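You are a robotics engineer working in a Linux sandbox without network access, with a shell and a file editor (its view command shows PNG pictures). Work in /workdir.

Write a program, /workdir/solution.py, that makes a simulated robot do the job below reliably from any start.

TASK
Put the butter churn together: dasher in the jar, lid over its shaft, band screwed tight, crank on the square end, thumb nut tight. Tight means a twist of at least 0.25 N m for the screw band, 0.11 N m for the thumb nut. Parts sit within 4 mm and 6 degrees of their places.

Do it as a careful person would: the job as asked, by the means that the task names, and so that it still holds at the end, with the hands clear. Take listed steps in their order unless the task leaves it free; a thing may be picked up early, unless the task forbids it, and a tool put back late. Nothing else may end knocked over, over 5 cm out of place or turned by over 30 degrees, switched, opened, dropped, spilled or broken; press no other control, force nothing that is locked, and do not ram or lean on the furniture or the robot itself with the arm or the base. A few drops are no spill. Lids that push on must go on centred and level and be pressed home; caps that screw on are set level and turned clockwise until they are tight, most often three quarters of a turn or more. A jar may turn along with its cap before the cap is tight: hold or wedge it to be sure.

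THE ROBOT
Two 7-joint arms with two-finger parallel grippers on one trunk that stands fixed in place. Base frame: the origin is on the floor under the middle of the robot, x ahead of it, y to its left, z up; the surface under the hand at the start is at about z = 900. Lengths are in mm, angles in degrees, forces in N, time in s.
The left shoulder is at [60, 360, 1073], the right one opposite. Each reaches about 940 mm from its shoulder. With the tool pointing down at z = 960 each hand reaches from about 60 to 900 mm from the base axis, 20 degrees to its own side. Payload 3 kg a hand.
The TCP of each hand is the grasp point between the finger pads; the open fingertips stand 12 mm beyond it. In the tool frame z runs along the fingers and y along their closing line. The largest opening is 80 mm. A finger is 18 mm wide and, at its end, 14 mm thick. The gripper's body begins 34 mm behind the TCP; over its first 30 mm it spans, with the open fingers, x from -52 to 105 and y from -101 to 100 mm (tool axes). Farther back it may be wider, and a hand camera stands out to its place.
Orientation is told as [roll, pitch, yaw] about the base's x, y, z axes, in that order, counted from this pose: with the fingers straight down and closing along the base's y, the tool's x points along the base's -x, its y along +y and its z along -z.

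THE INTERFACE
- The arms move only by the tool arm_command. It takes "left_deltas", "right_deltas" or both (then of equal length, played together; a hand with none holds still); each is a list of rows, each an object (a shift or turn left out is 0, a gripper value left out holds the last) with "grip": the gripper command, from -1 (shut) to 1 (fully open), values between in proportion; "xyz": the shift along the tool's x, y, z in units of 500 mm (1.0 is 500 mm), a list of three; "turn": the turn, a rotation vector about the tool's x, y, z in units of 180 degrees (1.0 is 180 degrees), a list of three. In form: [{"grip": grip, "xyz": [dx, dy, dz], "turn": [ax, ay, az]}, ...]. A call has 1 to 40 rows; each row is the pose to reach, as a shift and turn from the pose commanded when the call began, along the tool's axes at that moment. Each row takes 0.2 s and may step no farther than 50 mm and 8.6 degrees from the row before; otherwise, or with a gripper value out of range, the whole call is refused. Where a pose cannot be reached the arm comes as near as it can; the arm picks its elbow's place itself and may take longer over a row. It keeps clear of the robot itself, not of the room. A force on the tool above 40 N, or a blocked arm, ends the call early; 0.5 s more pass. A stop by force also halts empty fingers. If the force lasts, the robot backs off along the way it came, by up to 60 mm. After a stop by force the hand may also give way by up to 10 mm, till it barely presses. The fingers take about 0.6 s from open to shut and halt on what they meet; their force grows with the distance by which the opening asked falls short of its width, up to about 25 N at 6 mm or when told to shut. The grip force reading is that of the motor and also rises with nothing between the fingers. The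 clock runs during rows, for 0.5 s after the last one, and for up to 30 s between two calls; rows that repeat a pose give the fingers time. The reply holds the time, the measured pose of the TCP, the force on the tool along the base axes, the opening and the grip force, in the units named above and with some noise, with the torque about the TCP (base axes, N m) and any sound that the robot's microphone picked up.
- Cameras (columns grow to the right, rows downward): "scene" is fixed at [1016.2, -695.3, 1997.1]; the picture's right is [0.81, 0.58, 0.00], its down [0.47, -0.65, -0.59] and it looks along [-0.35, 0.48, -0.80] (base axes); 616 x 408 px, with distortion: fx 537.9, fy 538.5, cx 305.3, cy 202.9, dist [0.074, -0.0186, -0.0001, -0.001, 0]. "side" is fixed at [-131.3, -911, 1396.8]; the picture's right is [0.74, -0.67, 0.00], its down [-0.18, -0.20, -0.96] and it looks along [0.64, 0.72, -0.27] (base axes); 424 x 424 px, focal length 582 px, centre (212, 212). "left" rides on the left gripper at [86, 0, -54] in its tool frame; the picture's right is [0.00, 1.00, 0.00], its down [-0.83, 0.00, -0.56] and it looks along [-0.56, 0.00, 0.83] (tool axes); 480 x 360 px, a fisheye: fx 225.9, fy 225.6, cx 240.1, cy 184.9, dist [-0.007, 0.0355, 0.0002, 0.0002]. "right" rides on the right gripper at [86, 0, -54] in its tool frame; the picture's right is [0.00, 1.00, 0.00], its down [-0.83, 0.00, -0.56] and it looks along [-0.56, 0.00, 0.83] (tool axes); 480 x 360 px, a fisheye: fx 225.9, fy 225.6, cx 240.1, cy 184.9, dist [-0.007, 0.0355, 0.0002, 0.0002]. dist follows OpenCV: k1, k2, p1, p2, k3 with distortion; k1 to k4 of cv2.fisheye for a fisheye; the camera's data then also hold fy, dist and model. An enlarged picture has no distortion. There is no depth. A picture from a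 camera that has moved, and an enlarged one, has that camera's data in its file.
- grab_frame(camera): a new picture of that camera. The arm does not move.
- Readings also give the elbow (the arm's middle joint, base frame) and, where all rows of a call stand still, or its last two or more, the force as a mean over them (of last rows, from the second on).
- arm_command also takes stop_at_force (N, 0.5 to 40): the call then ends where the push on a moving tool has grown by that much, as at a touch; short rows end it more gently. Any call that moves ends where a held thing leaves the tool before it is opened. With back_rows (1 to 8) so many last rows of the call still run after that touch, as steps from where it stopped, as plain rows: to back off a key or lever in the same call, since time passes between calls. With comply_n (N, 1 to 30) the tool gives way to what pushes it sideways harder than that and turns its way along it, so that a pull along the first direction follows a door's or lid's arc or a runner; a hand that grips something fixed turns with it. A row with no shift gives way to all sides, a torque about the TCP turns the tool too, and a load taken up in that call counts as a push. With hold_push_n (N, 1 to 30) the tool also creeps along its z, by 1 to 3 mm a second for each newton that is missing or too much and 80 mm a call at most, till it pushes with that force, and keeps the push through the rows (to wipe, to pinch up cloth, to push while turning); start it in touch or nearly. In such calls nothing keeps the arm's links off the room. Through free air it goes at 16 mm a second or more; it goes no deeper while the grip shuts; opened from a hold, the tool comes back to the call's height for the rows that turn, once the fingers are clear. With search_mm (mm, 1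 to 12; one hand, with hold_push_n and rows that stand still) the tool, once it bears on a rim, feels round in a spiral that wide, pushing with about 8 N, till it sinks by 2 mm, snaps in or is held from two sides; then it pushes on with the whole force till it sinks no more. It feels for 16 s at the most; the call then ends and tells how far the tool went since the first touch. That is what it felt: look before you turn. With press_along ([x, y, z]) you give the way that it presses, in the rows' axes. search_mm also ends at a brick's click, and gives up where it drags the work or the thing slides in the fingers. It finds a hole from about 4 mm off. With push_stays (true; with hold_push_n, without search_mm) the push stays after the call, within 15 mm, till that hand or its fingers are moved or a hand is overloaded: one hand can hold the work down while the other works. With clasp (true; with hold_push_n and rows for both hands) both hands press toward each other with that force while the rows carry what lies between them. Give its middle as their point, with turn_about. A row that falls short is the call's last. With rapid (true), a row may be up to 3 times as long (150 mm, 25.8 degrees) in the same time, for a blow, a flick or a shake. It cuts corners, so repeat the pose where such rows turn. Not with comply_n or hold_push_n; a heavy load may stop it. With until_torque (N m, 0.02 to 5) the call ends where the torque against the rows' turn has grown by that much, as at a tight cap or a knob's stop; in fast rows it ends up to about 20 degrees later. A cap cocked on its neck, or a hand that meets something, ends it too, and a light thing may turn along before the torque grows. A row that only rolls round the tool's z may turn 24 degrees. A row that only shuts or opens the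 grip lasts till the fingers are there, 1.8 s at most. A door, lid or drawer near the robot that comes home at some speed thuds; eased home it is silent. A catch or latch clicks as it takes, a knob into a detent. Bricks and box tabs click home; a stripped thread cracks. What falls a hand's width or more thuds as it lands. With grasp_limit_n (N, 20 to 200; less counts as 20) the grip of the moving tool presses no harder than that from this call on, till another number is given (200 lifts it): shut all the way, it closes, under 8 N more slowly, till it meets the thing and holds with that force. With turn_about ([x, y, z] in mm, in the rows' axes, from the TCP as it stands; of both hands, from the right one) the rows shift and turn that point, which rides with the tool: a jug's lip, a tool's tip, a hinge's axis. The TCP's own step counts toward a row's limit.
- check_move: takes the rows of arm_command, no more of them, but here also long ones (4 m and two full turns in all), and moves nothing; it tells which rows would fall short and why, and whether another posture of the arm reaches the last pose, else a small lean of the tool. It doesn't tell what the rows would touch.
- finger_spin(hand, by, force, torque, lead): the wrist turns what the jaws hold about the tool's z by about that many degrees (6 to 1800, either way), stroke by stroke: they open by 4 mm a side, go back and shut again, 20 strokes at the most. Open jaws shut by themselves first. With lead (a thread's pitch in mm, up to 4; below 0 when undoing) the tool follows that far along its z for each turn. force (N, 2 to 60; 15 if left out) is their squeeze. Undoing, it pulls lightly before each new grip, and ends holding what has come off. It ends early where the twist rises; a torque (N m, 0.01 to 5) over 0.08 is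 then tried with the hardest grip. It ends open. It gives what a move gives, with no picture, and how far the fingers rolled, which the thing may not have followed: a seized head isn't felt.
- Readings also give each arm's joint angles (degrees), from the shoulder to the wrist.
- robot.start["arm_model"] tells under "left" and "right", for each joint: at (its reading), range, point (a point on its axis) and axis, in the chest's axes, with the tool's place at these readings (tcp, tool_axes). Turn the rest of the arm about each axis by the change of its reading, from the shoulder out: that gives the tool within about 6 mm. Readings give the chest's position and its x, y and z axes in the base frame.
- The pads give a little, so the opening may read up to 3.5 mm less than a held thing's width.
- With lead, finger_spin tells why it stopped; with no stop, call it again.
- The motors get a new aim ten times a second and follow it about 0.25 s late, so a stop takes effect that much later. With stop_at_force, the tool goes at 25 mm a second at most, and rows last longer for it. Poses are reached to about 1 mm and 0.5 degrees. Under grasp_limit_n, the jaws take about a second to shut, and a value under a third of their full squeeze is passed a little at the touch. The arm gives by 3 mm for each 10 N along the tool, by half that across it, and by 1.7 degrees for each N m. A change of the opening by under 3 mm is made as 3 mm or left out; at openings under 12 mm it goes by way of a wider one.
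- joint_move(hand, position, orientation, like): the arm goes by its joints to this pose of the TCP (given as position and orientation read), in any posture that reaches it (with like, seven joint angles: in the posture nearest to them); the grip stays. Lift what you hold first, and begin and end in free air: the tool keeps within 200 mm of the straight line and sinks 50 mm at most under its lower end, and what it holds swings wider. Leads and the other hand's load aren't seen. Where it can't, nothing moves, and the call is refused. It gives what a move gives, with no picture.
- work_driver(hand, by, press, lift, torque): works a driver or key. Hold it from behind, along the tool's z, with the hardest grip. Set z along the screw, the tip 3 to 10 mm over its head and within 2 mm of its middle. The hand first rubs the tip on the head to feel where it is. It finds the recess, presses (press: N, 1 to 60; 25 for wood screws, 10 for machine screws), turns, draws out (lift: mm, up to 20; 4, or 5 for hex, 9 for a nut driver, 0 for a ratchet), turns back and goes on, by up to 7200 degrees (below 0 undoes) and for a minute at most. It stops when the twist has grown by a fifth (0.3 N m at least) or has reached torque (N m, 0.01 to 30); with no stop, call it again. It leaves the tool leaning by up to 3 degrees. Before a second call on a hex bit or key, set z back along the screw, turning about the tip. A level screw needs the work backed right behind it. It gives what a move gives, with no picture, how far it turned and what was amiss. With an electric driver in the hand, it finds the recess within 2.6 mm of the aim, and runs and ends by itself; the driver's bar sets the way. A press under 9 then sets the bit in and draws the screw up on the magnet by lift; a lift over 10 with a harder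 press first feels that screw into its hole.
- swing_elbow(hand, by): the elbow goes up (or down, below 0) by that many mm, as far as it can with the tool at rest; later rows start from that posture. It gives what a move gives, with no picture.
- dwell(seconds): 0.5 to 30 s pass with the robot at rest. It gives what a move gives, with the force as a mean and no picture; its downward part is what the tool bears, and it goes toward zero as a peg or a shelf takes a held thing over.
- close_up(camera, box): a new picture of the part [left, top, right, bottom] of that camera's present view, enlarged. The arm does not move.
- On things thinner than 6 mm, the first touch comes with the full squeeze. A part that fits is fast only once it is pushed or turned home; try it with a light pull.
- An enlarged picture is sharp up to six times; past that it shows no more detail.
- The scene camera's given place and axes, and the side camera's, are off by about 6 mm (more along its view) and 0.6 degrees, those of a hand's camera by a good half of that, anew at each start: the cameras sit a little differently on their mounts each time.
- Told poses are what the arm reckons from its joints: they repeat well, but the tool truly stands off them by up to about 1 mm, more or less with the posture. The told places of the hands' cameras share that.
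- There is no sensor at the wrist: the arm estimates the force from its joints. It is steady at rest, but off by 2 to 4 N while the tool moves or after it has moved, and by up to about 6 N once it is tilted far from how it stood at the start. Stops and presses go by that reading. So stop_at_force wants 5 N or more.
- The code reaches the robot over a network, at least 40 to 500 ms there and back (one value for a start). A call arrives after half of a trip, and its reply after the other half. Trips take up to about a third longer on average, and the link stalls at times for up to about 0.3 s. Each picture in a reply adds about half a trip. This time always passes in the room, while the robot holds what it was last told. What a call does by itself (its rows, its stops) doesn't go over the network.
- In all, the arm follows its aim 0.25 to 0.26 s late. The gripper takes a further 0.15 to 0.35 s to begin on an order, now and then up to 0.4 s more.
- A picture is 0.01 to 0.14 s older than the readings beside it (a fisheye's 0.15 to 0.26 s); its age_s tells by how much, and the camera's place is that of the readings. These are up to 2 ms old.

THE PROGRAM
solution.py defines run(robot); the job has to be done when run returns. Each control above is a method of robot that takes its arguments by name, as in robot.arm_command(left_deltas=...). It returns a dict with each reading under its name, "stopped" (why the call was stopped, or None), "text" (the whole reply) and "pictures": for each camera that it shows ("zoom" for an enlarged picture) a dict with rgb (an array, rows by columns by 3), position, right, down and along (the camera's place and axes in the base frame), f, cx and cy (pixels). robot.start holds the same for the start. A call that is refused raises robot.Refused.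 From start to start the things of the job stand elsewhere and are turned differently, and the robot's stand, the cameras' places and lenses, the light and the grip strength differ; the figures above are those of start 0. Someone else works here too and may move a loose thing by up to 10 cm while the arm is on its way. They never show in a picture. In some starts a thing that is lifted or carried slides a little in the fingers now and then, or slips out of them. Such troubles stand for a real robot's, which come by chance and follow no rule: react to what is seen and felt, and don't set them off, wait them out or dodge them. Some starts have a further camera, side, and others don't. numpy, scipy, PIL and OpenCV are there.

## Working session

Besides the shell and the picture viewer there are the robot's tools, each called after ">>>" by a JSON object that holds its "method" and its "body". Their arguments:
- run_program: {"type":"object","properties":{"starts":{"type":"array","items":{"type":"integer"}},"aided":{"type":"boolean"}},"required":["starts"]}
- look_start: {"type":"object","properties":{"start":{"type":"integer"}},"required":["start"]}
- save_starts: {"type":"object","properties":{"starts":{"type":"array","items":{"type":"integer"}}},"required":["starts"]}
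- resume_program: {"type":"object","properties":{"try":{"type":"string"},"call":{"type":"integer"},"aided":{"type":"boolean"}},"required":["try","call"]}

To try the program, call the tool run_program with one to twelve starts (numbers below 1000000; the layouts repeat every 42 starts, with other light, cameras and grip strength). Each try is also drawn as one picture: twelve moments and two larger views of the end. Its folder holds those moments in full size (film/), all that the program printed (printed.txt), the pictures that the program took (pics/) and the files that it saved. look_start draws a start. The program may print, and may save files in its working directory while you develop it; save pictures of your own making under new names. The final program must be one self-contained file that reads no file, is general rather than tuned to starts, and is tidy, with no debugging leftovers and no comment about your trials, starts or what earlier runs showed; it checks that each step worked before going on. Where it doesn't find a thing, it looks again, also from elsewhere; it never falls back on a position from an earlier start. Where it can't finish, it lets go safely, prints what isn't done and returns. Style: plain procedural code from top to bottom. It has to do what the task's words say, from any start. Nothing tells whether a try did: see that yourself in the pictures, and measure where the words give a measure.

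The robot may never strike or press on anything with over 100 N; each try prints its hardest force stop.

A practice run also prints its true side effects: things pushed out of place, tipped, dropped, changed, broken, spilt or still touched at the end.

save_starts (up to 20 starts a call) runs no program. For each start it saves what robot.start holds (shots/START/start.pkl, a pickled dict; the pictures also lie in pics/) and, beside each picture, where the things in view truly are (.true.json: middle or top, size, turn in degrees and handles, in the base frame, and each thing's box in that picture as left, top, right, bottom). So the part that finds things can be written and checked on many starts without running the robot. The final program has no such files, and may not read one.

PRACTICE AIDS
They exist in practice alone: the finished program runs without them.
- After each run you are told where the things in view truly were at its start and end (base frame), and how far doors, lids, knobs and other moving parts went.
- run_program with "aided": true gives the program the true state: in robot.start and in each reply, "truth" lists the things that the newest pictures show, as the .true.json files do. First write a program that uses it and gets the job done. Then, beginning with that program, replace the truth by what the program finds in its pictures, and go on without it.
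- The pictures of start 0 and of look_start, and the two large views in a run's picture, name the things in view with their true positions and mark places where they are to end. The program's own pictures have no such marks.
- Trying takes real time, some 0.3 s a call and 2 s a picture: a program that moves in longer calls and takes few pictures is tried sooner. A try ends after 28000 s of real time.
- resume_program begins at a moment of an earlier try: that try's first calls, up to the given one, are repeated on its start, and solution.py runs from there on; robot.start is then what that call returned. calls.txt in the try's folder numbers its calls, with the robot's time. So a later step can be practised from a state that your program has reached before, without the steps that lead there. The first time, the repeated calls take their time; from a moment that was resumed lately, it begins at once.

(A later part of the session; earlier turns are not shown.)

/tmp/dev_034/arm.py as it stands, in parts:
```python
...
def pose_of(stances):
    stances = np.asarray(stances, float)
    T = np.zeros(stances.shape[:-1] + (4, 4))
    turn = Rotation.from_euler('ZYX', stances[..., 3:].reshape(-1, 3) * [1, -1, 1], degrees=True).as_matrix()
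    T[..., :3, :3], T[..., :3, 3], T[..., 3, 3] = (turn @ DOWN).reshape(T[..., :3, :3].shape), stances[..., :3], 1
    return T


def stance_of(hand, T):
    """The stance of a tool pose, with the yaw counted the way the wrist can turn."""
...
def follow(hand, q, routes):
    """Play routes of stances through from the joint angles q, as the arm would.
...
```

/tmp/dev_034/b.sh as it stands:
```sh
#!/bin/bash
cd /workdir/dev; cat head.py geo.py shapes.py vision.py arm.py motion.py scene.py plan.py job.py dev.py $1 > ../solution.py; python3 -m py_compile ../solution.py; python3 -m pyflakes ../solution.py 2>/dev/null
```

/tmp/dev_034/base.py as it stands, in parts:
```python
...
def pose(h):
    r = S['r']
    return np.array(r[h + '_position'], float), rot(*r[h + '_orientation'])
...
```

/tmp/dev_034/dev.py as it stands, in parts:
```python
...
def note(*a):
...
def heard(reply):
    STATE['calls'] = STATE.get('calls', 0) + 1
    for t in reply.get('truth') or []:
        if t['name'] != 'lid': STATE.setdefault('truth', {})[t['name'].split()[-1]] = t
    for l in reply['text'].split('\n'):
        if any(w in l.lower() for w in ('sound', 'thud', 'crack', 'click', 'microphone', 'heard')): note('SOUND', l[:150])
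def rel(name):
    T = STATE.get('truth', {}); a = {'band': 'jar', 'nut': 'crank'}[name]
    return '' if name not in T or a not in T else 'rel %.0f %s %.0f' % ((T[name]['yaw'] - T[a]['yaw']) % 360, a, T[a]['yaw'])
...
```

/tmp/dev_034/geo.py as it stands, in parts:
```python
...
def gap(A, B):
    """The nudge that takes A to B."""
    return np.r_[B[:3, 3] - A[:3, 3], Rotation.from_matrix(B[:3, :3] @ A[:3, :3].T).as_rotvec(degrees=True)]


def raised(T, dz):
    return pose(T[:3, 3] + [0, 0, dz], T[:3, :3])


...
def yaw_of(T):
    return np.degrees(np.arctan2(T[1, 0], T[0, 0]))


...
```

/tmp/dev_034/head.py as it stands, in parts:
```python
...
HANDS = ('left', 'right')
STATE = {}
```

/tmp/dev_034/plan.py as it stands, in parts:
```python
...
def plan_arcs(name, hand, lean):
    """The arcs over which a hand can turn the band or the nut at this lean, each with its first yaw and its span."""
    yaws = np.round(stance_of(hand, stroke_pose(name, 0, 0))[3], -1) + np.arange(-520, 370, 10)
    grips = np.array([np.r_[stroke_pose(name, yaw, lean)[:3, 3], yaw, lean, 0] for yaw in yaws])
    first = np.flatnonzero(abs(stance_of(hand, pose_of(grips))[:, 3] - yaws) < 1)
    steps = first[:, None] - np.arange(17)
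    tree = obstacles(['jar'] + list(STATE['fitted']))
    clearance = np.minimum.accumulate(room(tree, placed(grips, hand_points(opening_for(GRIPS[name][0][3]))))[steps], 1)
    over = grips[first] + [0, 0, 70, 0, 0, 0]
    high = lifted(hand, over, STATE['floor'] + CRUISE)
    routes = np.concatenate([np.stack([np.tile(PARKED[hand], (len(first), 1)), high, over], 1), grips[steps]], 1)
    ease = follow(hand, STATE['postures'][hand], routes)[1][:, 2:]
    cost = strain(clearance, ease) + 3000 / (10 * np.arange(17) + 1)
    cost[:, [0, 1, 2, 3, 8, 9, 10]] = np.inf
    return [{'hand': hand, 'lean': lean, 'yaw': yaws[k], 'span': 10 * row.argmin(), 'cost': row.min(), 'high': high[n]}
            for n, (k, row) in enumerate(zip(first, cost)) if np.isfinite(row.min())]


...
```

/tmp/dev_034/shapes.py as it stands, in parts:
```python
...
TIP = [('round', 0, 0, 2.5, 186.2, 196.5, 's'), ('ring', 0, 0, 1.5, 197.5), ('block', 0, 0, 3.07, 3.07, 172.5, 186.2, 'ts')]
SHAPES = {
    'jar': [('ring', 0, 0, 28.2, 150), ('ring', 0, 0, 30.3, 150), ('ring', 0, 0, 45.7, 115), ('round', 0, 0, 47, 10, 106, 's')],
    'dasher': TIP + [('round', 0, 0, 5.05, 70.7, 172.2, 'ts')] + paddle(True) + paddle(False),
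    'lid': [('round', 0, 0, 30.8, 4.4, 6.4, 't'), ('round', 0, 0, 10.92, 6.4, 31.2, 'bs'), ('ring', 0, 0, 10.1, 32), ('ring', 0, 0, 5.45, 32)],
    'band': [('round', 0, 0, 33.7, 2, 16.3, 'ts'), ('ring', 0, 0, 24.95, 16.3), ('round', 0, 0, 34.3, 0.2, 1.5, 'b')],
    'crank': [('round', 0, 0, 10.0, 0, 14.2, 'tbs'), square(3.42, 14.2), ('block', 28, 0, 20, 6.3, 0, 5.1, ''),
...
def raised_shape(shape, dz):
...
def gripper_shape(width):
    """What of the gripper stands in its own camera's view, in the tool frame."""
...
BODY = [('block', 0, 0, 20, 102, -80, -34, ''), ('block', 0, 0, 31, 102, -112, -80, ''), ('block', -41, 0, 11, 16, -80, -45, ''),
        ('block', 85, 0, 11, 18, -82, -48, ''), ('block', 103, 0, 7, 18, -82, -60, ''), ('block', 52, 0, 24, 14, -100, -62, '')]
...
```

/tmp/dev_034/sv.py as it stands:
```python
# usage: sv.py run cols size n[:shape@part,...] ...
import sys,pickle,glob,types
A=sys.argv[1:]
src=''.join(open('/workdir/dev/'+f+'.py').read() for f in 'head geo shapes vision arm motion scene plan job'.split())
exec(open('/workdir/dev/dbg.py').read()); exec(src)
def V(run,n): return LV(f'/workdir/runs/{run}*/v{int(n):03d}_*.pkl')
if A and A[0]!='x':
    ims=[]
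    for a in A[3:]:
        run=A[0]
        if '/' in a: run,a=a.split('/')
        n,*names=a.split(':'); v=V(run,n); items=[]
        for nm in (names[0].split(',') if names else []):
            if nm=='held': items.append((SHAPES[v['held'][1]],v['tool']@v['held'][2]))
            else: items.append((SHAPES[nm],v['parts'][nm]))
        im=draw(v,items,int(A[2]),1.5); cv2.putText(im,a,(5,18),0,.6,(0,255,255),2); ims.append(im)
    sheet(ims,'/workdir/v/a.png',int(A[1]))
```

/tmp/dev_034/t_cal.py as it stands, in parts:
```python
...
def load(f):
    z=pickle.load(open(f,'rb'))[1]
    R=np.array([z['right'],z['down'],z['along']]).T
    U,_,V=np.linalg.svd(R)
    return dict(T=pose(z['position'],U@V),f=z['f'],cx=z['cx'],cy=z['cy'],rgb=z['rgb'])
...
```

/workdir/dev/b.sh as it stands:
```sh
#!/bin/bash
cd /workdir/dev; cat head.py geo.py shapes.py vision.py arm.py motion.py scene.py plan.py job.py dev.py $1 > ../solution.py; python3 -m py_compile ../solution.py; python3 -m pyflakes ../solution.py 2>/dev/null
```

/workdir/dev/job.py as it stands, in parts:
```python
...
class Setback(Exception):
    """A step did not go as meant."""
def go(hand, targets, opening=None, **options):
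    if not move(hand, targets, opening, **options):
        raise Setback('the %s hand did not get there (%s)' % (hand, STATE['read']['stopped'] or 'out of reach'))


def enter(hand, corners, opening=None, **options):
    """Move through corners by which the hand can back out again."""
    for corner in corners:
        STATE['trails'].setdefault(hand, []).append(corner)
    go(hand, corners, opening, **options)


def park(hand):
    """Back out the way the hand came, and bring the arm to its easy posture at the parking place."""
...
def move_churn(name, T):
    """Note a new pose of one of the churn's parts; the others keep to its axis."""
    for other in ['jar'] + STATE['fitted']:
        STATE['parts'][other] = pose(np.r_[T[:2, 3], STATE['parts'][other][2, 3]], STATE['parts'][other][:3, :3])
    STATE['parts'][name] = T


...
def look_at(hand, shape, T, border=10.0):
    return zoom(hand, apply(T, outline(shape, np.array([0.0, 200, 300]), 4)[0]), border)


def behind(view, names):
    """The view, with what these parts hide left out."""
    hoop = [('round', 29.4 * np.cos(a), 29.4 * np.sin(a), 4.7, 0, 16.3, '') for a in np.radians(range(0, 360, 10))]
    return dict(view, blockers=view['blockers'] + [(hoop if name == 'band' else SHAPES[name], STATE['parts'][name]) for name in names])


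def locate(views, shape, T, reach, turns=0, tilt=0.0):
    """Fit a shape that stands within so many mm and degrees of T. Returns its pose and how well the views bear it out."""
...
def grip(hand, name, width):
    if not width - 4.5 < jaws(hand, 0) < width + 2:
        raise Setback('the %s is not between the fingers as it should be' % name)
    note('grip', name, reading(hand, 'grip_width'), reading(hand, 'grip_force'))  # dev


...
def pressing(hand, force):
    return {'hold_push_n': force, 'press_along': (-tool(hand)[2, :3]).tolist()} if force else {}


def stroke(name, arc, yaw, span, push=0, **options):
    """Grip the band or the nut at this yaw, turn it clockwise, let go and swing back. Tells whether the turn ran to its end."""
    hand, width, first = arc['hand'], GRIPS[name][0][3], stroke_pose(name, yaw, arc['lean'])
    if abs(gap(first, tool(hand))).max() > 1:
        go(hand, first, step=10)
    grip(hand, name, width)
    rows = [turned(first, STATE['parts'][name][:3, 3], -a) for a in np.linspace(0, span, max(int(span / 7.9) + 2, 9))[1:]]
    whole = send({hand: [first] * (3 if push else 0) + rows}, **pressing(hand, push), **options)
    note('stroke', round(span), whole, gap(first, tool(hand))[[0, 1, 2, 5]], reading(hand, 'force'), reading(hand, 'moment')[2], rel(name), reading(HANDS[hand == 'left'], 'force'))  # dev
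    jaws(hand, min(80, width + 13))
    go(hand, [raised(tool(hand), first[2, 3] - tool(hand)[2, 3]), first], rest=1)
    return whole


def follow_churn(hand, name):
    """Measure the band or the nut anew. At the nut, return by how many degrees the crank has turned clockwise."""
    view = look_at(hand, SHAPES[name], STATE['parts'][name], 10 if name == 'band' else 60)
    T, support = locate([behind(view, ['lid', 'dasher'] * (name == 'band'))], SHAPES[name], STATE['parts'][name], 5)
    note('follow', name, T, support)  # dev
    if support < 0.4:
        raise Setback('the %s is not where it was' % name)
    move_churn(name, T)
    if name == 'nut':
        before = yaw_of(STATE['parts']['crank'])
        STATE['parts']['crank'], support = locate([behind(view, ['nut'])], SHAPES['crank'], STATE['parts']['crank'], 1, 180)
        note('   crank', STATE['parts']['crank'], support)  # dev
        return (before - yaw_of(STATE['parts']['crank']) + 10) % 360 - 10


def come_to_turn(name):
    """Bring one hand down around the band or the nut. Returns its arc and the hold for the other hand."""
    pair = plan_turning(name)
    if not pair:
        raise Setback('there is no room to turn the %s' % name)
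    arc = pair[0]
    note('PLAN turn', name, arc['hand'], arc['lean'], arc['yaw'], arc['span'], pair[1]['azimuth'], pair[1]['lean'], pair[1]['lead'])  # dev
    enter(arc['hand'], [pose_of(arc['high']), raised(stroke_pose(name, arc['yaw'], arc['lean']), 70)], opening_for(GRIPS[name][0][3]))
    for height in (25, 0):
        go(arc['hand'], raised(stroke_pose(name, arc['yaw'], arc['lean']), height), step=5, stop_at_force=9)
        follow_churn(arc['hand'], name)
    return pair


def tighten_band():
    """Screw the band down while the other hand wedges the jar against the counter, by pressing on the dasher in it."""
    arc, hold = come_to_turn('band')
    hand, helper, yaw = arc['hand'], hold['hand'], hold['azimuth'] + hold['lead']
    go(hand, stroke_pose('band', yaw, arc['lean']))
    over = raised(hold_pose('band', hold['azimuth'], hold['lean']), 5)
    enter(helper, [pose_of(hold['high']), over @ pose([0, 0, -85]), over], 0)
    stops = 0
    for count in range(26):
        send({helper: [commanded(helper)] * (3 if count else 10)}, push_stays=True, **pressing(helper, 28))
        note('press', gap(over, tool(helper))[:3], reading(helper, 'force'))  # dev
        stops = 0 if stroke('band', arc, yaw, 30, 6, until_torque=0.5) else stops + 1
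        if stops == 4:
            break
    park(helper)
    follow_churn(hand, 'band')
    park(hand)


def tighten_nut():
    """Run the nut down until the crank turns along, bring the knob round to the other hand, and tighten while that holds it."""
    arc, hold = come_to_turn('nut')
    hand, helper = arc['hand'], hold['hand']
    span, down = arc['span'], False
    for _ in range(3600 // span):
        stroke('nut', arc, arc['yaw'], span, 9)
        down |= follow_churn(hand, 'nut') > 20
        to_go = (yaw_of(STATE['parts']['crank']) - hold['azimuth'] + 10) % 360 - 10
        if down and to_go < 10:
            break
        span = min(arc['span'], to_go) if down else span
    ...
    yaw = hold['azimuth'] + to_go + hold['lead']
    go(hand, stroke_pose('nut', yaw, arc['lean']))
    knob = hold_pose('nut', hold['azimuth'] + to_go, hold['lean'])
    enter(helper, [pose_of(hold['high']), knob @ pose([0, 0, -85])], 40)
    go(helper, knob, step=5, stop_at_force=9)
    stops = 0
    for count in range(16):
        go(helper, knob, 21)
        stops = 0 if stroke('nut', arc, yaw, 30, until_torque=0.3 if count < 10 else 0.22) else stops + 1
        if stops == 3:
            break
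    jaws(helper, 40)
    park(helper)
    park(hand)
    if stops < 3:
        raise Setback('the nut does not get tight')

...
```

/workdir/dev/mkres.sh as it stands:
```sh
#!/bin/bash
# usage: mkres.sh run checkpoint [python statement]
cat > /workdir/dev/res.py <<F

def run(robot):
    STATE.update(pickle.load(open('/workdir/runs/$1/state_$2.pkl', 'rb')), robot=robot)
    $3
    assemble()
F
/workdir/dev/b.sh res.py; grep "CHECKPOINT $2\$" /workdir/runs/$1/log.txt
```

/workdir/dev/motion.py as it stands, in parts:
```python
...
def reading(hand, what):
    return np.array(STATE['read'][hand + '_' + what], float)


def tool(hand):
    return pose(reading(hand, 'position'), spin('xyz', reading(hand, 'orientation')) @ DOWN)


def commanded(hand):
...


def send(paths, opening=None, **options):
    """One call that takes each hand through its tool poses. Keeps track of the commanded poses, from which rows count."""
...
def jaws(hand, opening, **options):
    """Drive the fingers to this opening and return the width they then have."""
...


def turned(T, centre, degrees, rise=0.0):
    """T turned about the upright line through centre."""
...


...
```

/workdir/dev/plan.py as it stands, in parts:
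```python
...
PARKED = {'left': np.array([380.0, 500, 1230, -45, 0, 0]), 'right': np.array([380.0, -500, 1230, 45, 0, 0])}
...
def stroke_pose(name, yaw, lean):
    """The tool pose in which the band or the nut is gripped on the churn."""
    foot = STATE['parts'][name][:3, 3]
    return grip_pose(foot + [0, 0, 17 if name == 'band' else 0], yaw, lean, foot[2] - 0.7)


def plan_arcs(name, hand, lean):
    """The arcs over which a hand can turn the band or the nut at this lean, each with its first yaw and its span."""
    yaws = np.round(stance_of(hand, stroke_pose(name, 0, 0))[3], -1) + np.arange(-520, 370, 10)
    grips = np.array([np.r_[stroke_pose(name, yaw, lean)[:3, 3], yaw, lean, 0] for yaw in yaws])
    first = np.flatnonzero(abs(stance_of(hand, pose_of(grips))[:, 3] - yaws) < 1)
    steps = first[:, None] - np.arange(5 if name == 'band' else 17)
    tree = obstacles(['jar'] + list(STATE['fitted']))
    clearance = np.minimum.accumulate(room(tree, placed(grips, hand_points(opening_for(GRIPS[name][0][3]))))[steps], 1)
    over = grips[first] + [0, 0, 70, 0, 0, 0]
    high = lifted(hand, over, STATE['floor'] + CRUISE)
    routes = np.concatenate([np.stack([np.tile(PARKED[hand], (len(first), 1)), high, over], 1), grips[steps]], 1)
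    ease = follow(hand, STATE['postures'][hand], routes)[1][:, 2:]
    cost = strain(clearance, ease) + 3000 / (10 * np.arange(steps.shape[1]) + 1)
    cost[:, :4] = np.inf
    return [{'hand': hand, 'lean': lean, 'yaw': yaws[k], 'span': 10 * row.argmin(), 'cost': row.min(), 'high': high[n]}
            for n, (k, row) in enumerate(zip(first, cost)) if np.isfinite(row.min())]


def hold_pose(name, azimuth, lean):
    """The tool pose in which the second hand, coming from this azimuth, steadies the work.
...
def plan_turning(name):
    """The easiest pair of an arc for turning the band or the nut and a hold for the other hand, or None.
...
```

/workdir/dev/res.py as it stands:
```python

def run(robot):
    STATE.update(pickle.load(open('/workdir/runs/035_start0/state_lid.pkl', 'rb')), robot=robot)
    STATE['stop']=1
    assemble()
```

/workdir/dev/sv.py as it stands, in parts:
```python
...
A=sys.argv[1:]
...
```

View /workdir/runs/036_start0/film.png

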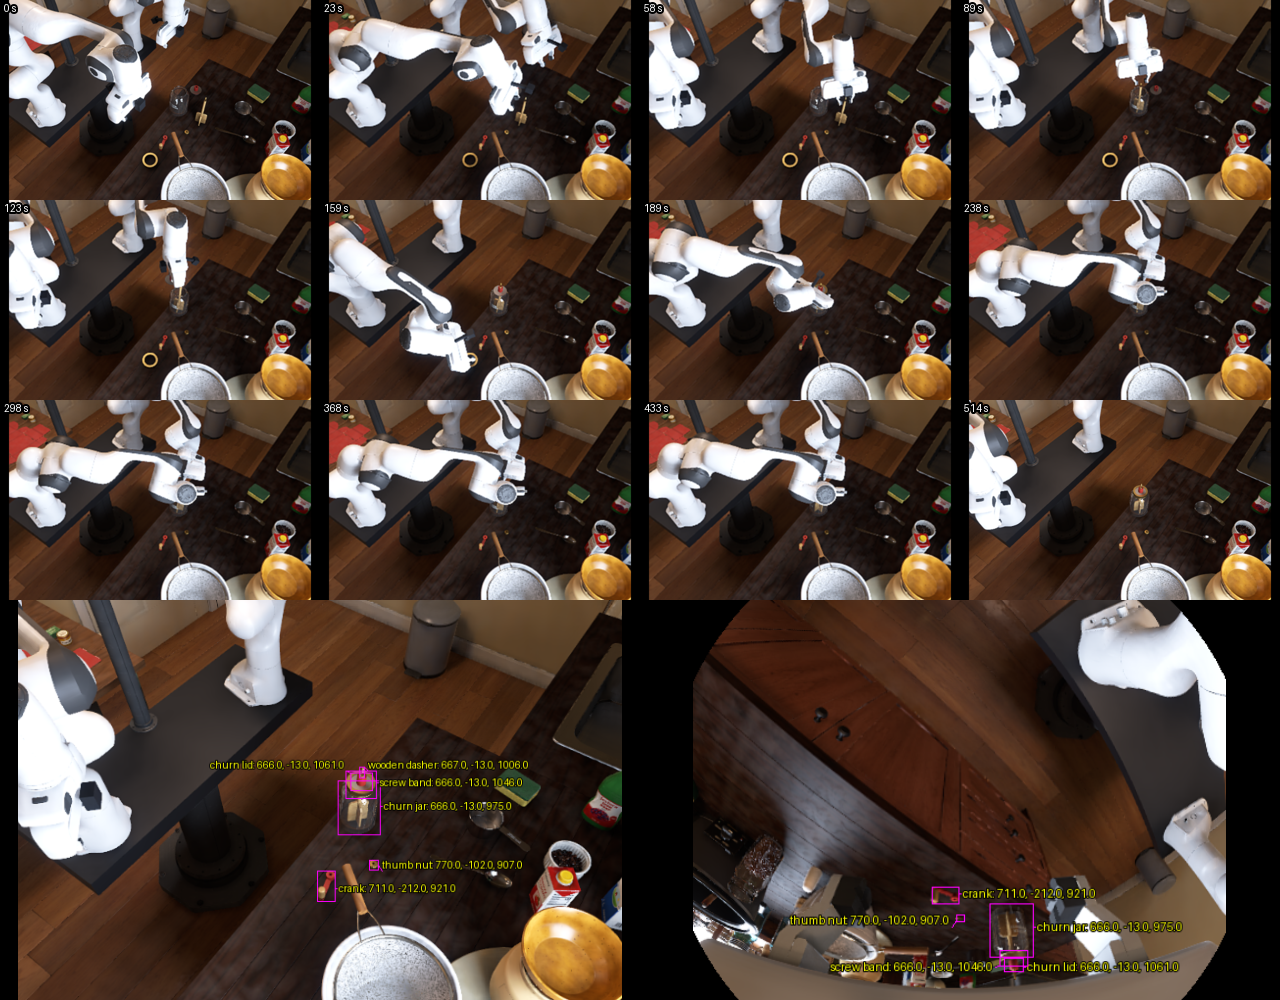

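```bash
cd /workdir/dev; python3 - <<'E'
def sub(f,a,b):
    s=open(f).read(); assert s.count(a)==1,(f,a,s.count(a)); open(f,'w').write(s.replace(a,b))
sub('job.py','''let go and swing back. Tells whether the turn ran to its end."""''','''let go and swing back.

    Returns the twist at the end of the turn, which is infinite where a rising twist cut it short.
    """''')
sub('job.py','''    jaws(hand, min(80, width + 13))
''','''    twist = reading(hand, 'moment')[2] if whole else np.inf
    jaws(hand, min(80, width + 13))
''')
sub('job.py','''rest=1)
    return whole
''','''rest=1)
    return twist
''')
sub('job.py','''    T, support = locate([behind(view, ['lid', 'dasher'] * (name == 'band'))], SHAPES[name], STATE['parts'][name], 5)
''','''    view['blockers'] += [(gripper_shape(reading(other, 'grip_width')) + BODY, tool(other)) for other in HANDS if other != hand]
    T, support = locate([behind(view, ['lid', 'dasher'] * (name == 'band'))], SHAPES[name], STATE['parts'][name], 5)
''')
s=open('job.py').read()
a=s.index("    stops = 0\n    for count in range(26)"); b=s.index('def tighten_nut')
s=s[:a]+'''    top, twists, tight = STATE['parts']['band'][2, 3], [], 0
    while tight < 3 and len(twists) < 26:
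        if not twists or reading(helper, 'force')[2] < 22:
            send({helper: [commanded(helper)] * 10}, push_stays=True, **pressing(helper, 28))
            note('press', gap(over, tool(helper))[:3], reading(helper, 'force'))  # dev
        twists.append(stroke('band', arc, yaw, 30, 6 * (STATE['parts']['band'][2, 3] > top - 1.5)))
        follow_churn(hand, 'band')
        down = STATE['parts']['band'][2, 3] < STATE['parts']['lid'][2, 3] - 6
        tight += down and twists[-1] > np.clip(np.median(twists[:8]), -0.1, 0.1) + 0.25
    park(helper)
    park(hand)
    if tight < 3:
        raise Setback('the band does not get tight')


'''+s[b:]
s=s.replace("stops = 0 if stroke('nut', arc, yaw, 30, until_torque=0.3 if count < 10 else 0.22) else stops + 1","stops = stops + 1 if np.isinf(stroke('nut', arc, yaw, 30, until_torque=0.3 if count < 10 else 0.22)) else 0")
open('job.py','w').write(s)
sub('plan.py',"17 if name == 'band' else 0","14 if name == 'band' else 0")
E
./mkres.sh 036_start0 band
```

```text
199 c107 v52 CHECKPOINT band
```

>>> {"method": "resume_program", "body": {"try": "036_start0", "call": 107, "aided": true}}

```text
start 0: the program ran to its end; ended at 494 s after 164 calls; force stops 0; side effects: none; picture: runs/037_start0/film.png
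truly, at the start (base frame, mm): churn jar middle [662.0, -11.0, 975.0], turned -11.0 degrees; wooden dasher middle [790.0, -9.0, 999.0], turned 105.0 degrees; churn lid middle [673.0, 147.0, 916.0], turned -155.0 degrees; crank middle [711.0, -212.0, 921.0], turned -76.0 degrees; screw band middle [714.0, -316.0, 908.0], turned 101.0 degrees; thumb nut middle [770.0, -102.0, 907.0], turned -138.0 degrees; mesh strainer middle [920.0, -341.0, 1018.0], turned -38.0 degrees; mixing bowl middle [961.0, -374.0, 974.0], turned -90.0 degrees; salt shaker middle [916.0, -494.0, 935.0], turned -90.0 degrees
truly, at the end (base frame, mm): churn jar middle [668.0, -14.0, 975.0], turned -89.0 degrees; wooden dasher middle [670.0, -15.0, 1006.0], turned 36.0 degrees; churn lid middle [668.0, -14.0, 1061.0], turned 134.0 degrees; crank middle [711.0, -212.0, 921.0], turned -76.0 degrees; screw band middle [668.0, -14.0, 1046.0], turned -47.0 degrees; thumb nut middle [770.0, -102.0, 907.0], turned -138.0 degrees
truly, parts that move: top drawer slides from 0 (shut) to 465 (open) mm: 0 at the start, 0 to 0 on the way, 0 at the end; left pantry cupboard door turns from 0 (shut) to 108 (open) degrees: 0 at the start, 0 to 0 on the way, 0 at the end
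493 c270 v80 SETBACK the band does not get tight
```

```bash
cd /workdir/runs; grep -v "grip band" 037_start0/log.txt | cut -d' ' -f4- | awk '/^stroke/{printf "%s", $0; next} {print " | " $0}' | sed 's/stroke 30 True//; s/follow band//; s/y28.5 t0.0//; s/  */ /g' | cut -c1-170; cd ../dev; python3 sv.py 037_start0 3 500 56:band 66:band 76:band
```

```text
 | PLAN turn band right -42 -50.00 40 110 82 195
 | (662.8 -11.6 1042.5 ) 0.97
 | (662.8 -11.4 1042.8 ) 0.95
 | press [-0.79 0.51 -6.55] [-2.1 1.4 28.7]
 [ -1.28 -0.97 -0.04 -29.97] [-0.8 -0.7 4.6] -0.02 rel 114 jar -11 [-1.5 1.2 28.1] | (663.0 -11.0 1042.9 ) 0.89
 [ -1.26 -1.41 -0.66 -29.9 ] [-2.3 -2.9 7.1] 0.02 rel 84 jar -11 [-0.9 1.6 28.1] | (662.9 -10.7 1043.0 ) 0.90
 [ -1. -1.01 -0.46 -30.1 ] [-2.9 -0.8 5.9] -0.01 rel 54 jar -11 [-0.7 1.4 27.5] | (663.1 -10.9 1043.1 ) 0.89
 [ -1.32 -0.71 -0.75 -29.67] [-2.3 -1.3 4.7] 0.00 rel 24 jar -11 [ 0.6 0.1 27.9] | (663.4 -11.1 1043.2 ) 0.88
 [ -1.42 -0.24 0.31 -29.8 ] [-2.1 -1.6 3.2] 0.16 rel 354 jar -11 [ 1.2 0.4 28.4] | (663.1 -11.2 1043.2 ) 0.87
 [ -1.38 -0.51 0.11 -30.47] [1.4 0.7 5.1] 0.02 rel 323 jar -11 [ 0.1 1.6 28.8] | (663.3 -10.8 1043.1 ) 0.88
 [ -1.16 -1.05 -0.15 -30.03] [-5. -3.4 6.8] 0.08 rel 293 jar -11 [ 0.6 2.3 27.3] | (663.4 -11.1 1043.1 ) 0.87
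 [ -1.13 -0.82 -0.11 -29.8 ] [-1.7 -2.7 7.5] 0.05 rel 263 jar -11 [ 0.1 0.7 27.7] | (663.3 -11.1 1043.0 ) 0.89
 [ -1.11 -1.22 0.42 -29.97] [-2.9 -2.1 5.8] -0.09 rel 233 jar -11 [ 1. 1. 27.5] | (663.5 -11.1 1043.0 ) 0.88
 [ -1.12 -1.16 -0.5 -29.87] [-3.9 -3.5 5.4] 0.00 rel 204 jar -11 [ 1.7 1.6 28.2] | (663.6 -11.3 1042.9 ) 0.87
 [ -1.41 -0.19 0.2 -29.93] [-2.9 0.7 7.4] 0.23 rel 173 jar -11 [ 2.6 2.7 28.4] | (663.3 -11.2 1042.7 ) 0.87
 [ -1.04 -0.55 0.04 -29.77] [ 0.8 -2.8 5.3] 0.14 rel 144 jar -11 [ 1.7 3. 27.8] | (663.5 -11.1 1042.6 ) 0.88
 [ -1.26 -0.02 -0.73 -29.87] [-2.5 -3.3 5.6] -0.06 rel 115 jar -12 [ 0.1 3.7 27.1] | (663.5 -11.3 1042.5 ) 0.88
 [ -1.06 -0.65 -0.49 -30.17] [-0.5 2.2 3.6] 0.03 rel 85 jar -12 [-0.1 1.6 27.4] | (663.3 -11.4 1042.3 ) 0.87
 [ -1.1 0.29 0.05 -29.77] [0.8 0.2 5.9] 0.00 rel 55 jar -12 [ 0.1 -0.1 26.2] | (663.3 -12.3 1042.2 ) 0.88
 [ -0.84 -2.66 -1.53 -28.93] [-6.3 -4.4 4.4] 0.36 rel 44 jar -18 [ 0.6 0.3 27.7] | (663.3 -12.0 1042.1 ) 0.90
 [ -1.3 0.7 -4.41 -28.3 ] [ 2.5 -0.2 6.9] 0.81 rel 44 jar -27 [-2.2 0.5 27.5] | (663.1 -12.5 1042.0 ) 0.89
 [ -0.71 -2.66 -3.6 -28.67] [ 0.9 -3.3 3.5] 0.59 rel 43 jar -28 [-0.8 1.2 28.2] | (662.9 -12.0 1041.9 ) 0.87
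 [ -0.58 -2.61 -3.42 -29.27] [-1.3 -5.1 3.3] 0.29 rel 43 jar -29 [-0.4 1. 27.9] | (663.4 -11.8 1041.8 ) 0.90
 [ -1.29 0.67 -4.21 -28.57] [2.8 0.4 4.2] 0.82 rel 43 jar -39 [-0.6 0.9 29.1] | (663.4 -12.8 1041.7 ) 0.88
 [ -0.97 -1.59 -5.3 -28.37] [ 1.9 -2.9 3.3] 0.86 rel 43 jar -45 [-0.8 1.1 29.6] | (663.5 -12.1 1041.5 ) 0.89
 [ -1.03 -2.95 -4.17 -29.53] [-0.7 -3. 5. ] 0.26 rel 43 jar -50 [ 0.4 0. 28.9] | (663.7 -12.2 1041.4 ) 0.91
 [ -0.93 0.77 -3.86 -28.83] [1.7 1. 4.2] 0.77 rel 43 jar -59 [ 0.8 1.7 28.7] | (664.3 -11.4 1041.4 ) 0.88
 [ -1.03 -0.69 -4.29 -28.93] [ 0.2 -0.4 3.3] 0.64 rel 43 jar -69 [ 0.7 0.4 26.6] | (664.3 -11.1 1041.3 ) 0.88
 [ -0.82 -0.32 -0.9 -29.13] [1. 1.7 0.6] 0.68 rel 43 jar -80 [ 0.7 -1.5 27.8] | (664.7 -10.8 1041.2 ) 0.90
 [ -1.29 -0.3 -0.72 -30. ] [ 1.8 -1.9 -2.3] 0.24 rel 42 jar -88 [-0.5 1.5 27.7] | (664.8 -11.2 1041.1 ) 0.88
 | SETBACK the band does not get tight
 | TRUTH jar[668, -14, 975]y-89t0 dasher[670, -15, 1006]y36t2 lid[668, -14, 1061]y134t0 band[668, -14, 1046]y-47t0 crank[711, -212, 921]y-76t0 nut[770, -102, 907]y-138t0
```

View /workdir/v/a.png

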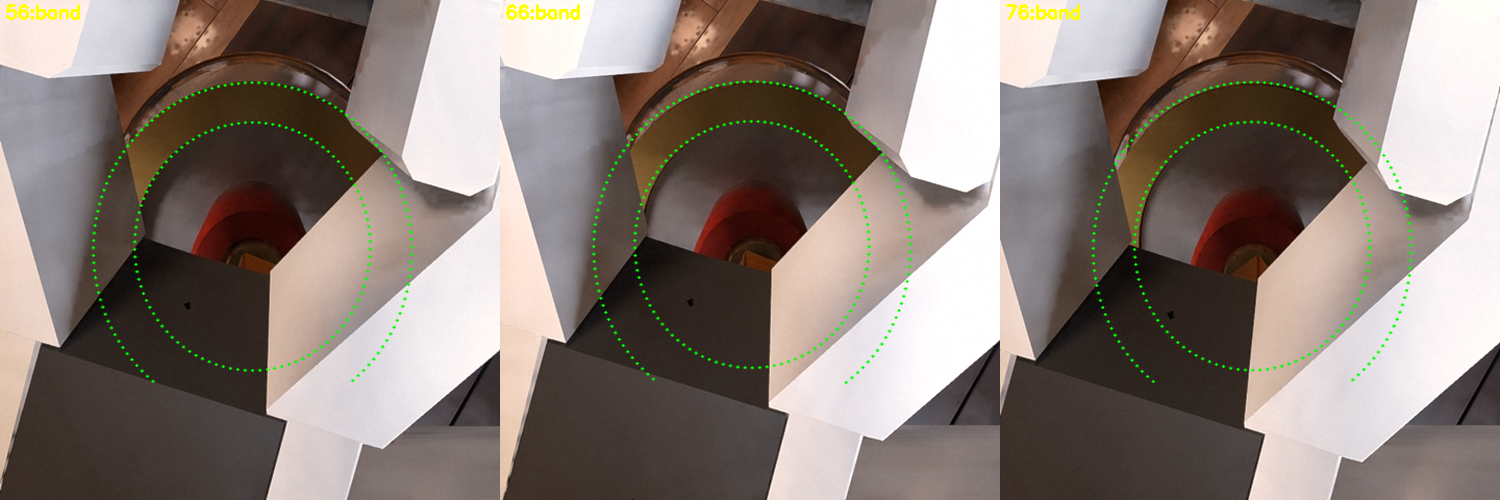

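```bash
cd /workdir/dev; python3 - <<'E'
def sub(f,a,b):
    s=open(f).read(); assert s.count(a)==1,(f,a,s.count(a)); open(f,'w').write(s.replace(a,b))
sub('plan.py',"    cost[:, :4] = np.inf\n","    cost[:, [0, 1, 2, 3] + [7, 8, 9, 10, 11, 15, 16] * (name == 'band')] = np.inf\n")
sub('plan.py',"np.arange(5 if name == 'band' else 17)","np.arange(17)")
sub('plan.py',"np.arange(steps.shape[1])","np.arange(17)")
sub('plan.py','''each with its first yaw and its span."""''','''each with its first yaw and its span.

    At the band, spans near a multiple of 90 degrees are left out: the dasher's square end would not show such a turn.
    """''')
sub('plan.py',"14 if name == 'band' else 0","16 if name == 'band' else 0")
s=open('job.py').read()
a=s.index("def follow_churn("); b=s.index('def come_to_turn')
s=s[:a]+'''def follow_churn(hand, name):
    """Measure the band or the nut anew. Returns by how many degrees the dasher or the crank has turned clockwise."""
    pointer, shape, period, cover = ('dasher', TIP, 90, ['lid', 'dasher']) if name == 'band' else ('crank', SHAPES['crank'], 360, [])
    before = yaw_of(STATE['parts'][pointer])
    view = look_at(hand, SHAPES[name] + raised_shape(TIP, -131) * (name == 'band'), STATE['parts'][name], 10 if name == 'band' else 60)
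    T, support = locate([behind(view, cover)], SHAPES[name], STATE['parts'][name], 5)
    if support < 0.4:
        raise Setback('the %s is not where it was' % name)
    move_churn(name, T)
    STATE['parts'][pointer], support2 = locate([behind(view, ['nut'] * (name == 'nut'))], shape, STATE['parts'][pointer], 1, period // 2)
    note('follow', name, T, support, STATE['parts'][pointer], support2)  # dev
    return (before - yaw_of(STATE['parts'][pointer]) + 15) % period - 15


'''+s[b:]
a=s.index("def tighten_band("); b=s.index('def tighten_nut')
s=s[:a]+'''def tighten_band():
    """Run the band down until the jar turns along, and tighten it while the other hand wedges the jar.

    The dasher stands in the jar: its square end shows when the jar turns, and a push on its tip holds the jar down.
    """
    arc, hold = come_to_turn('band')
    hand, helper, yaw = arc['hand'], hold['hand'], hold['azimuth'] + hold['lead']
    for _ in range(1000 // arc['span']):
        stroke('band', arc, arc['yaw'], arc['span'], 10)
        if follow_churn(hand, 'band') > 15 and STATE['parts']['band'][2, 3] < STATE['parts']['lid'][2, 3] - 6:
            break
    else:
        raise Setback('the band does not run down')
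    go(hand, stroke_pose('band', yaw, arc['lean']))
    over = raised(hold_pose('band', hold['azimuth'], hold['lean']), 5)
    enter(helper, [pose_of(hold['high']), over @ pose([0, 0, -85]), over], 0)
    twists = []
    while sum(twist > 0.33 for twist in twists) < 2 and len(twists) < 8:
        if not twists or reading(helper, 'force')[2] < 22:
            send({helper: [commanded(helper)] * 10}, push_stays=True, **pressing(helper, 30))
            note('press', gap(over, tool(helper))[:3], reading(helper, 'force'))  # dev
        twists.append(stroke('band', arc, yaw, 12))
    park(helper)
    follow_churn(hand, 'band')
    park(hand)
    if max(twists) < 0.33:
        raise Setback('the band does not get tight')


'''+s[b:]
open('job.py','w').write(s)
E
./mkres.sh 036_start0 band "STATE['stop']=0"
```

```text
199 c107 v52 CHECKPOINT band
```

>>> {"method": "resume_program", "body": {"try": "036_start0", "call": 107, "aided": true}}

```text
start 0: the program ran to its end; ended at 219 s after 10 calls; force stops 0; side effects: none; picture: runs/038_start0/film.png
truly, at the start (base frame, mm): churn jar middle [662.0, -11.0, 975.0], turned -11.0 degrees; wooden dasher middle [790.0, -9.0, 999.0], turned 105.0 degrees; churn lid middle [673.0, 147.0, 916.0], turned -155.0 degrees; crank middle [711.0, -212.0, 921.0], turned -76.0 degrees; screw band middle [714.0, -316.0, 908.0], turned 101.0 degrees; thumb nut middle [770.0, -102.0, 907.0], turned -138.0 degrees; mesh strainer middle [920.0, -341.0, 1018.0], turned -38.0 degrees; mixing bowl middle [961.0, -374.0, 974.0], turned -90.0 degrees; salt shaker middle [916.0, -494.0, 935.0], turned -90.0 degrees
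truly, at the end (base frame, mm): churn jar middle [662.0, -10.0, 975.0], turned -11.0 degrees; wooden dasher middle [663.0, -9.0, 1006.0], turned 105.0 degrees; churn lid middle [662.0, -10.0, 1061.0], turned -147.0 degrees; crank middle [711.0, -212.0, 921.0], turned -76.0 degrees; screw band middle [662.0, -10.0, 1050.0], turned 72.0 degrees; thumb nut middle [770.0, -102.0, 907.0], turned -138.0 degrees; top drawer middle [845.0, 75.0, 778.0], slid to 0.0 (shut 0.0, open 465.0); measuring cup middle [970.0, 140.0, 926.0], turned -15.0 degrees; spoon middle [960.0, 20.0, 909.0], turned 10.0 degrees; mesh strainer middle [920.0, -341.0, 1018.0], turned -38.0 degrees
truly, parts that move: top drawer slides from 0 (shut) to 465 (open) mm: 0 at the start, 0 to 0 on the way, 0 at the end
218 c116 v54 SETBACK the right hand did not get there (out of reach)
```

```bash
cd /workdir/runs; cut -c1-170 038_start0/log.txt; tail -5 038_start0/calls.txt | cut -c1-600
```

```text
199 c107 v52 PLAN turn band right -50 -60.00 60 100 82 195
205 c110 v53 follow band (662.6 -11.4 1042.3 y28.5 t0.0) 0.92 (662.7 -11.5 907.6 y42.4 t0.0) 0.66
208 c112 v54 follow band (662.4 -11.3 1042.8 y28.5 t0.0) 0.96 (663.8 -10.5 907.6 y34.8 t0.0) 0.53
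210 c113 v54 grip band 67.80 25.20
213 c114 v54 stroke 60 True [ -2.56  -0.25  -1.65 -60.13] [-3.1 -0.3  9.6] -0.03 rel 83 jar -11 [0.9 1.  1.7]
218 c116 v54 SETBACK the right hand did not get there (out of reach)
218 c117 v54 TRUTH jar[662, -10, 975]y-11t0 dasher[663, -9, 1006]y105t0 lid[662, -10, 1061]y-147t0 band[662, -10, 1050]y72t0 crank[711, -212, 921]y-76t0 nut[770, -102, 90
113 210.9 s arm_command
114 213.9 s arm_command
115 215.7 s arm_command
116 218.3 s arm_command
117 218.6 s grab_frame
```

```bash
cd /workdir/dev; python3 - <<'E'
def sub(f,a,b):
    s=open(f).read(); assert s.count(a)==1,(f,a,s.count(a)); open(f,'w').write(s.replace(a,b))
sub('dev.py',"    for l in reply['text'].split('\\n'):\n","    for l in reply['text'].split('\\n'):\n        if 'out of reach' in l: note('REACH', l[:400], reply['left_joint angles'], reply['right_joint angles'])\n")
sub('job.py',"STATE['parts'][pointer], 1, period // 2)","STATE['parts'][pointer], 3 if name == 'band' else 1, period // 2)")
E
./mkres.sh 036_start0 band "STATE['stop']=0"; python3 sv.py 038_start0 2 500 53:band,dasher 54:band
```

```text
199 c107 v52 CHECKPOINT band
```

>>> {"method": "resume_program", "body": {"try": "036_start0", "call": 107, "aided": true}}

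```text
start 0: the program ran to its end; ended at 219 s after 10 calls; force stops 0; side effects: none; picture: runs/039_start0/film.png
truly, at the start (base frame, mm): churn jar middle [662.0, -11.0, 975.0], turned -11.0 degrees; wooden dasher middle [790.0, -9.0, 999.0], turned 105.0 degrees; churn lid middle [673.0, 147.0, 916.0], turned -155.0 degrees; crank middle [711.0, -212.0, 921.0], turned -76.0 degrees; screw band middle [714.0, -316.0, 908.0], turned 101.0 degrees; thumb nut middle [770.0, -102.0, 907.0], turned -138.0 degrees; mesh strainer middle [920.0, -341.0, 1018.0], turned -38.0 degrees; mixing bowl middle [961.0, -374.0, 974.0], turned -90.0 degrees; salt shaker middle [916.0, -494.0, 935.0], turned -90.0 degrees
truly, at the end (base frame, mm): churn jar middle [662.0, -10.0, 975.0], turned -11.0 degrees; wooden dasher middle [663.0, -9.0, 1006.0], turned 105.0 degrees; churn lid middle [662.0, -10.0, 1061.0], turned -147.0 degrees; crank middle [711.0, -212.0, 921.0], turned -76.0 degrees; screw band middle [662.0, -10.0, 1050.0], turned 72.0 degrees; thumb nut middle [770.0, -102.0, 907.0], turned -138.0 degrees; top drawer middle [845.0, 75.0, 778.0], slid to 0.0 (shut 0.0, open 465.0); measuring cup middle [970.0, 140.0, 926.0], turned -15.0 degrees; spoon middle [960.0, 20.0, 909.0], turned 10.0 degrees; mesh strainer middle [920.0, -341.0, 1018.0], turned -38.0 degrees
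truly, parts that move: top drawer slides from 0 (shut) to 465 (open) mm: 0 at the start, 0 to 0 on the way, 0 at the end
218 c116 v54 SETBACK the right hand did not get there (out of reach)
```

```bash
cd /workdir/runs; cut -c1-570 039_start0/log.txt
```

```text
199 c107 v52 PLAN turn band right -50 -60.00 60 100 82 195
205 c110 v53 follow band (662.6 -11.4 1042.3 y28.5 t0.0) 0.92 (661.4 -11.0 907.5 y40.0 t0.0) 0.55
208 c112 v54 follow band (662.4 -11.2 1042.6 y28.5 t0.0) 0.95 (663.1 -10.2 907.4 y32.2 t0.0) 0.62
210 c113 v54 grip band 67.80 25.20
213 c114 v54 stroke 60 True [ -2.43  -0.43  -1.02 -59.73] [-4.3 -1.6  9.7] 0.02 rel 84 jar -11 [1.8 2.7 0.9]
218 c116 v54 REACH right hand out of reach, approached as far as the arm can: row 6 (row 6: joint 7 at its end (1 is at the shoulder); short by 0.0 mm and 6.0 degrees) [-12.4, -38.5, -7.8, 130.7, -4.9, 87.5, -62.9] [80.4, 25.3, -46.6, 112.5, 82.1, 4.2, 118.6]
218 c116 v54 SETBACK the right hand did not get there (out of reach)
218 c117 v54 TRUTH jar[662, -10, 975]y-11t0 dasher[663, -9, 1006]y105t0 lid[662, -10, 1061]y-147t0 band[662, -10, 1050]y72t0 crank[711, -212, 921]y-76t0 nut[770, -102, 907]y-138t0
```

```bash
cd /workdir/dev; cat >> dev.py <<'E'
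_act = act
def act(control, **arguments):
    reply = _act(control, **arguments)
    if control not in ('close_up', 'grab_frame', 'check_move'):
        with open('joints.txt', 'a') as f:
            for h in HANDS:
                if h + '_deltas' in arguments or arguments.get('hand') == h:
                    f.write('c%d %s %s %s\n' % (STATE['calls'], h, stance_of(h, tool(h)).round(1).tolist(), list(reply[h + '_joint angles'])))
    return reply
E
cat > t31.py <<'E'
import sys; sys.argv=['x','x']
exec(open('sv.py').read())
STATE.update(pickle.load(open('/workdir/runs/036_start0/state_band.pkl','rb')))
arc,hold=plan_turning('band'); h=arc['hand']; print(arc,STATE['postures'][h])
g=lambda y:stance_of(h,stroke_pose('band',y,arc['lean']))
route=[PARKED[h],arc['high'],g(-60)+[0,0,70,0,0,0],g(-60),g(-90),g(-120),g(-60),g(-120),g(-60)]
q,e=follow(h,STATE['postures'][h],np.array([route])); print(np.c_[q[0],e[0]].round())
E
python3 t31.py; grep -n "drift\|null" *.py | head
```

```text
{'hand': 'right', 'lean': -50, 'yaw': np.float64(-60.0), 'span': np.int64(60), 'cost': np.float64(49.846142779556644), 'high': array([ 663.25,  -13.24, 1166.  ,  -60.  ,  -50.  ,    0.  ])} [-31.9 -37.8   5.7 130.5   3.6  87.1 -72.5]
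[[  -13.    38.    46.    70.    23.    85.    84.    34.]
 [  -14.    39.    46.    74.    23.    81.    82.    34.]
 [  -14.    41.    45.    81.    23.    74.    77.    34.]
 [  -19.    27.    48.   104.    40.    43.    85.    34.]
 [   40.   116.    26.   -66.     7.    87.  -219. -1516.]
 [   24.    92.    36.   -28.    16.   120.    92. -1516.]
 [   39.   117.    25.   -66.     9.    87.  -219. -1516.]
 [   26.    91.    43.   -28.     9.   121.    91. -1516.]]
job.py:165:def lower(hand, seat, entry, drift=np.zeros(3)):
job.py:168:    The hand comes down beside seat by drift and takes that up over the last 30 mm.
job.py:175:        rows = [nudged(seat, np.r_[drift * np.clip((z - 8) / 22, 0, 1) + [0, 0, z], 0, 0, 0]) for z in heights[1:]]
job.py:251:        drift = np.zeros(3)
job.py:255:            drift = np.clip(STATE['parts'][guide][:3, 3] - mouth[:3, 3], -3, 3) * [1, 1, 0]
job.py:256:            seat = nudged(seat, np.r_[-drift, 0, 0, 0])
job.py:257:        if lower(hand, seat, entry - height, drift) < SLACK[name]:
```

```bash
cd /workdir/dev; python3 - <<'E'
s=open('job.py').read()
a=s.index("    rows = [turned(first,"); b=s.index("def follow_churn")
s=s[:a]+'''    centre = STATE['parts'][name][:3, 3]
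    rows = [turned(first, centre, -a) for a in np.linspace(0, span, max(int(span / 7.9) + 2, 9))[1:]]
    whole = send({hand: [first] * (3 if push else 0) + rows}, **pressing(hand, push), **options)
    note('stroke', round(span), whole, gap(first, tool(hand))[[0, 1, 2, 5]], reading(hand, 'force'), reading(hand, 'moment')[2], rel(name), reading(HANDS[hand == 'left'], 'force'))  # dev
    twist = reading(hand, 'moment')[2] if whole else np.inf
    jaws(hand, min(80, width + 13))
    done = gap(tool(hand), first)[5]
    if not send({hand: [turned(first, centre, -a) for a in np.linspace(done, 0, int(abs(done) / 7.9) + 2)] + [first]}):
        raise Setback('the %s hand does not swing back' % hand)
    return twist


'''+s[b:]
s=s.replace("""    if abs(gap(first, tool(hand))).max() > 1:
        go(hand, first, step=10)
    grip(hand, name, width)""","""    go(hand, first, step=10)
    grip(hand, name, width)""")
open('job.py','w').write(s)
E
sed -i 's/g(-90),g(-120),g(-60),g(-120),g(-60)/g(-90),g(-120)-[0,0,0,360,0,0],g(-60)/' t31.py; python3 t31.py; ./mkres.sh 036_start0 band "STATE['stop']=0"
```

```text
{'hand': 'right', 'lean': -50, 'yaw': np.float64(-60.0), 'span': np.int64(60), 'cost': np.float64(49.846142779556644), 'high': array([ 663.25,  -13.24, 1166.  ,  -60.  ,  -50.  ,    0.  ])} [-31.9 -37.8   5.7 130.5   3.6  87.1 -72.5]
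[[-13.  38.  46.  70.  23.  85.  84.  34.]
 [-14.  39.  46.  74.  23.  81.  82.  34.]
 [-14.  41.  45.  81.  23.  74.  77.  34.]
 [-19.  27.  48. 104.  40.  43.  85.  34.]
 [-14.  20.  48. 115.  53.  13.  98.  21.]
 [-14.  42.  46.  81.  22.  74.  77.  21.]]
199 c107 v52 CHECKPOINT band
```

>>> {"method": "resume_program", "body": {"try": "036_start0", "call": 107, "aided": true}}

```text
start 0: the program ran to its end; ended at 351 s after 82 calls; force stops 0; side effects: none; picture: runs/040_start0/film.png
truly, at the start (base frame, mm): churn jar middle [662.0, -11.0, 975.0], turned -11.0 degrees; wooden dasher middle [790.0, -9.0, 999.0], turned 105.0 degrees; churn lid middle [673.0, 147.0, 916.0], turned -155.0 degrees; crank middle [711.0, -212.0, 921.0], turned -76.0 degrees; screw band middle [714.0, -316.0, 908.0], turned 101.0 degrees; thumb nut middle [770.0, -102.0, 907.0], turned -138.0 degrees; mesh strainer middle [920.0, -341.0, 1018.0], turned -38.0 degrees; mixing bowl middle [961.0, -374.0, 974.0], turned -90.0 degrees; salt shaker middle [916.0, -494.0, 935.0], turned -90.0 degrees
truly, at the end (base frame, mm): churn jar middle [663.0, -11.0, 975.0], turned -12.0 degrees; wooden dasher middle [662.0, -10.0, 1006.0], turned 108.0 degrees; churn lid middle [663.0, -10.0, 1061.0], turned -146.0 degrees; crank middle [711.0, -212.0, 921.0], turned -76.0 degrees; screw band middle [663.0, -11.0, 1047.0], turned 97.0 degrees; thumb nut middle [770.0, -102.0, 907.0], turned -138.0 degrees
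truly, parts that move: top drawer slides from 0 (shut) to 465 (open) mm: 0 at the start, 0 to 0 on the way, 0 at the end
350 c188 v60 SETBACK the band does not get tight
```

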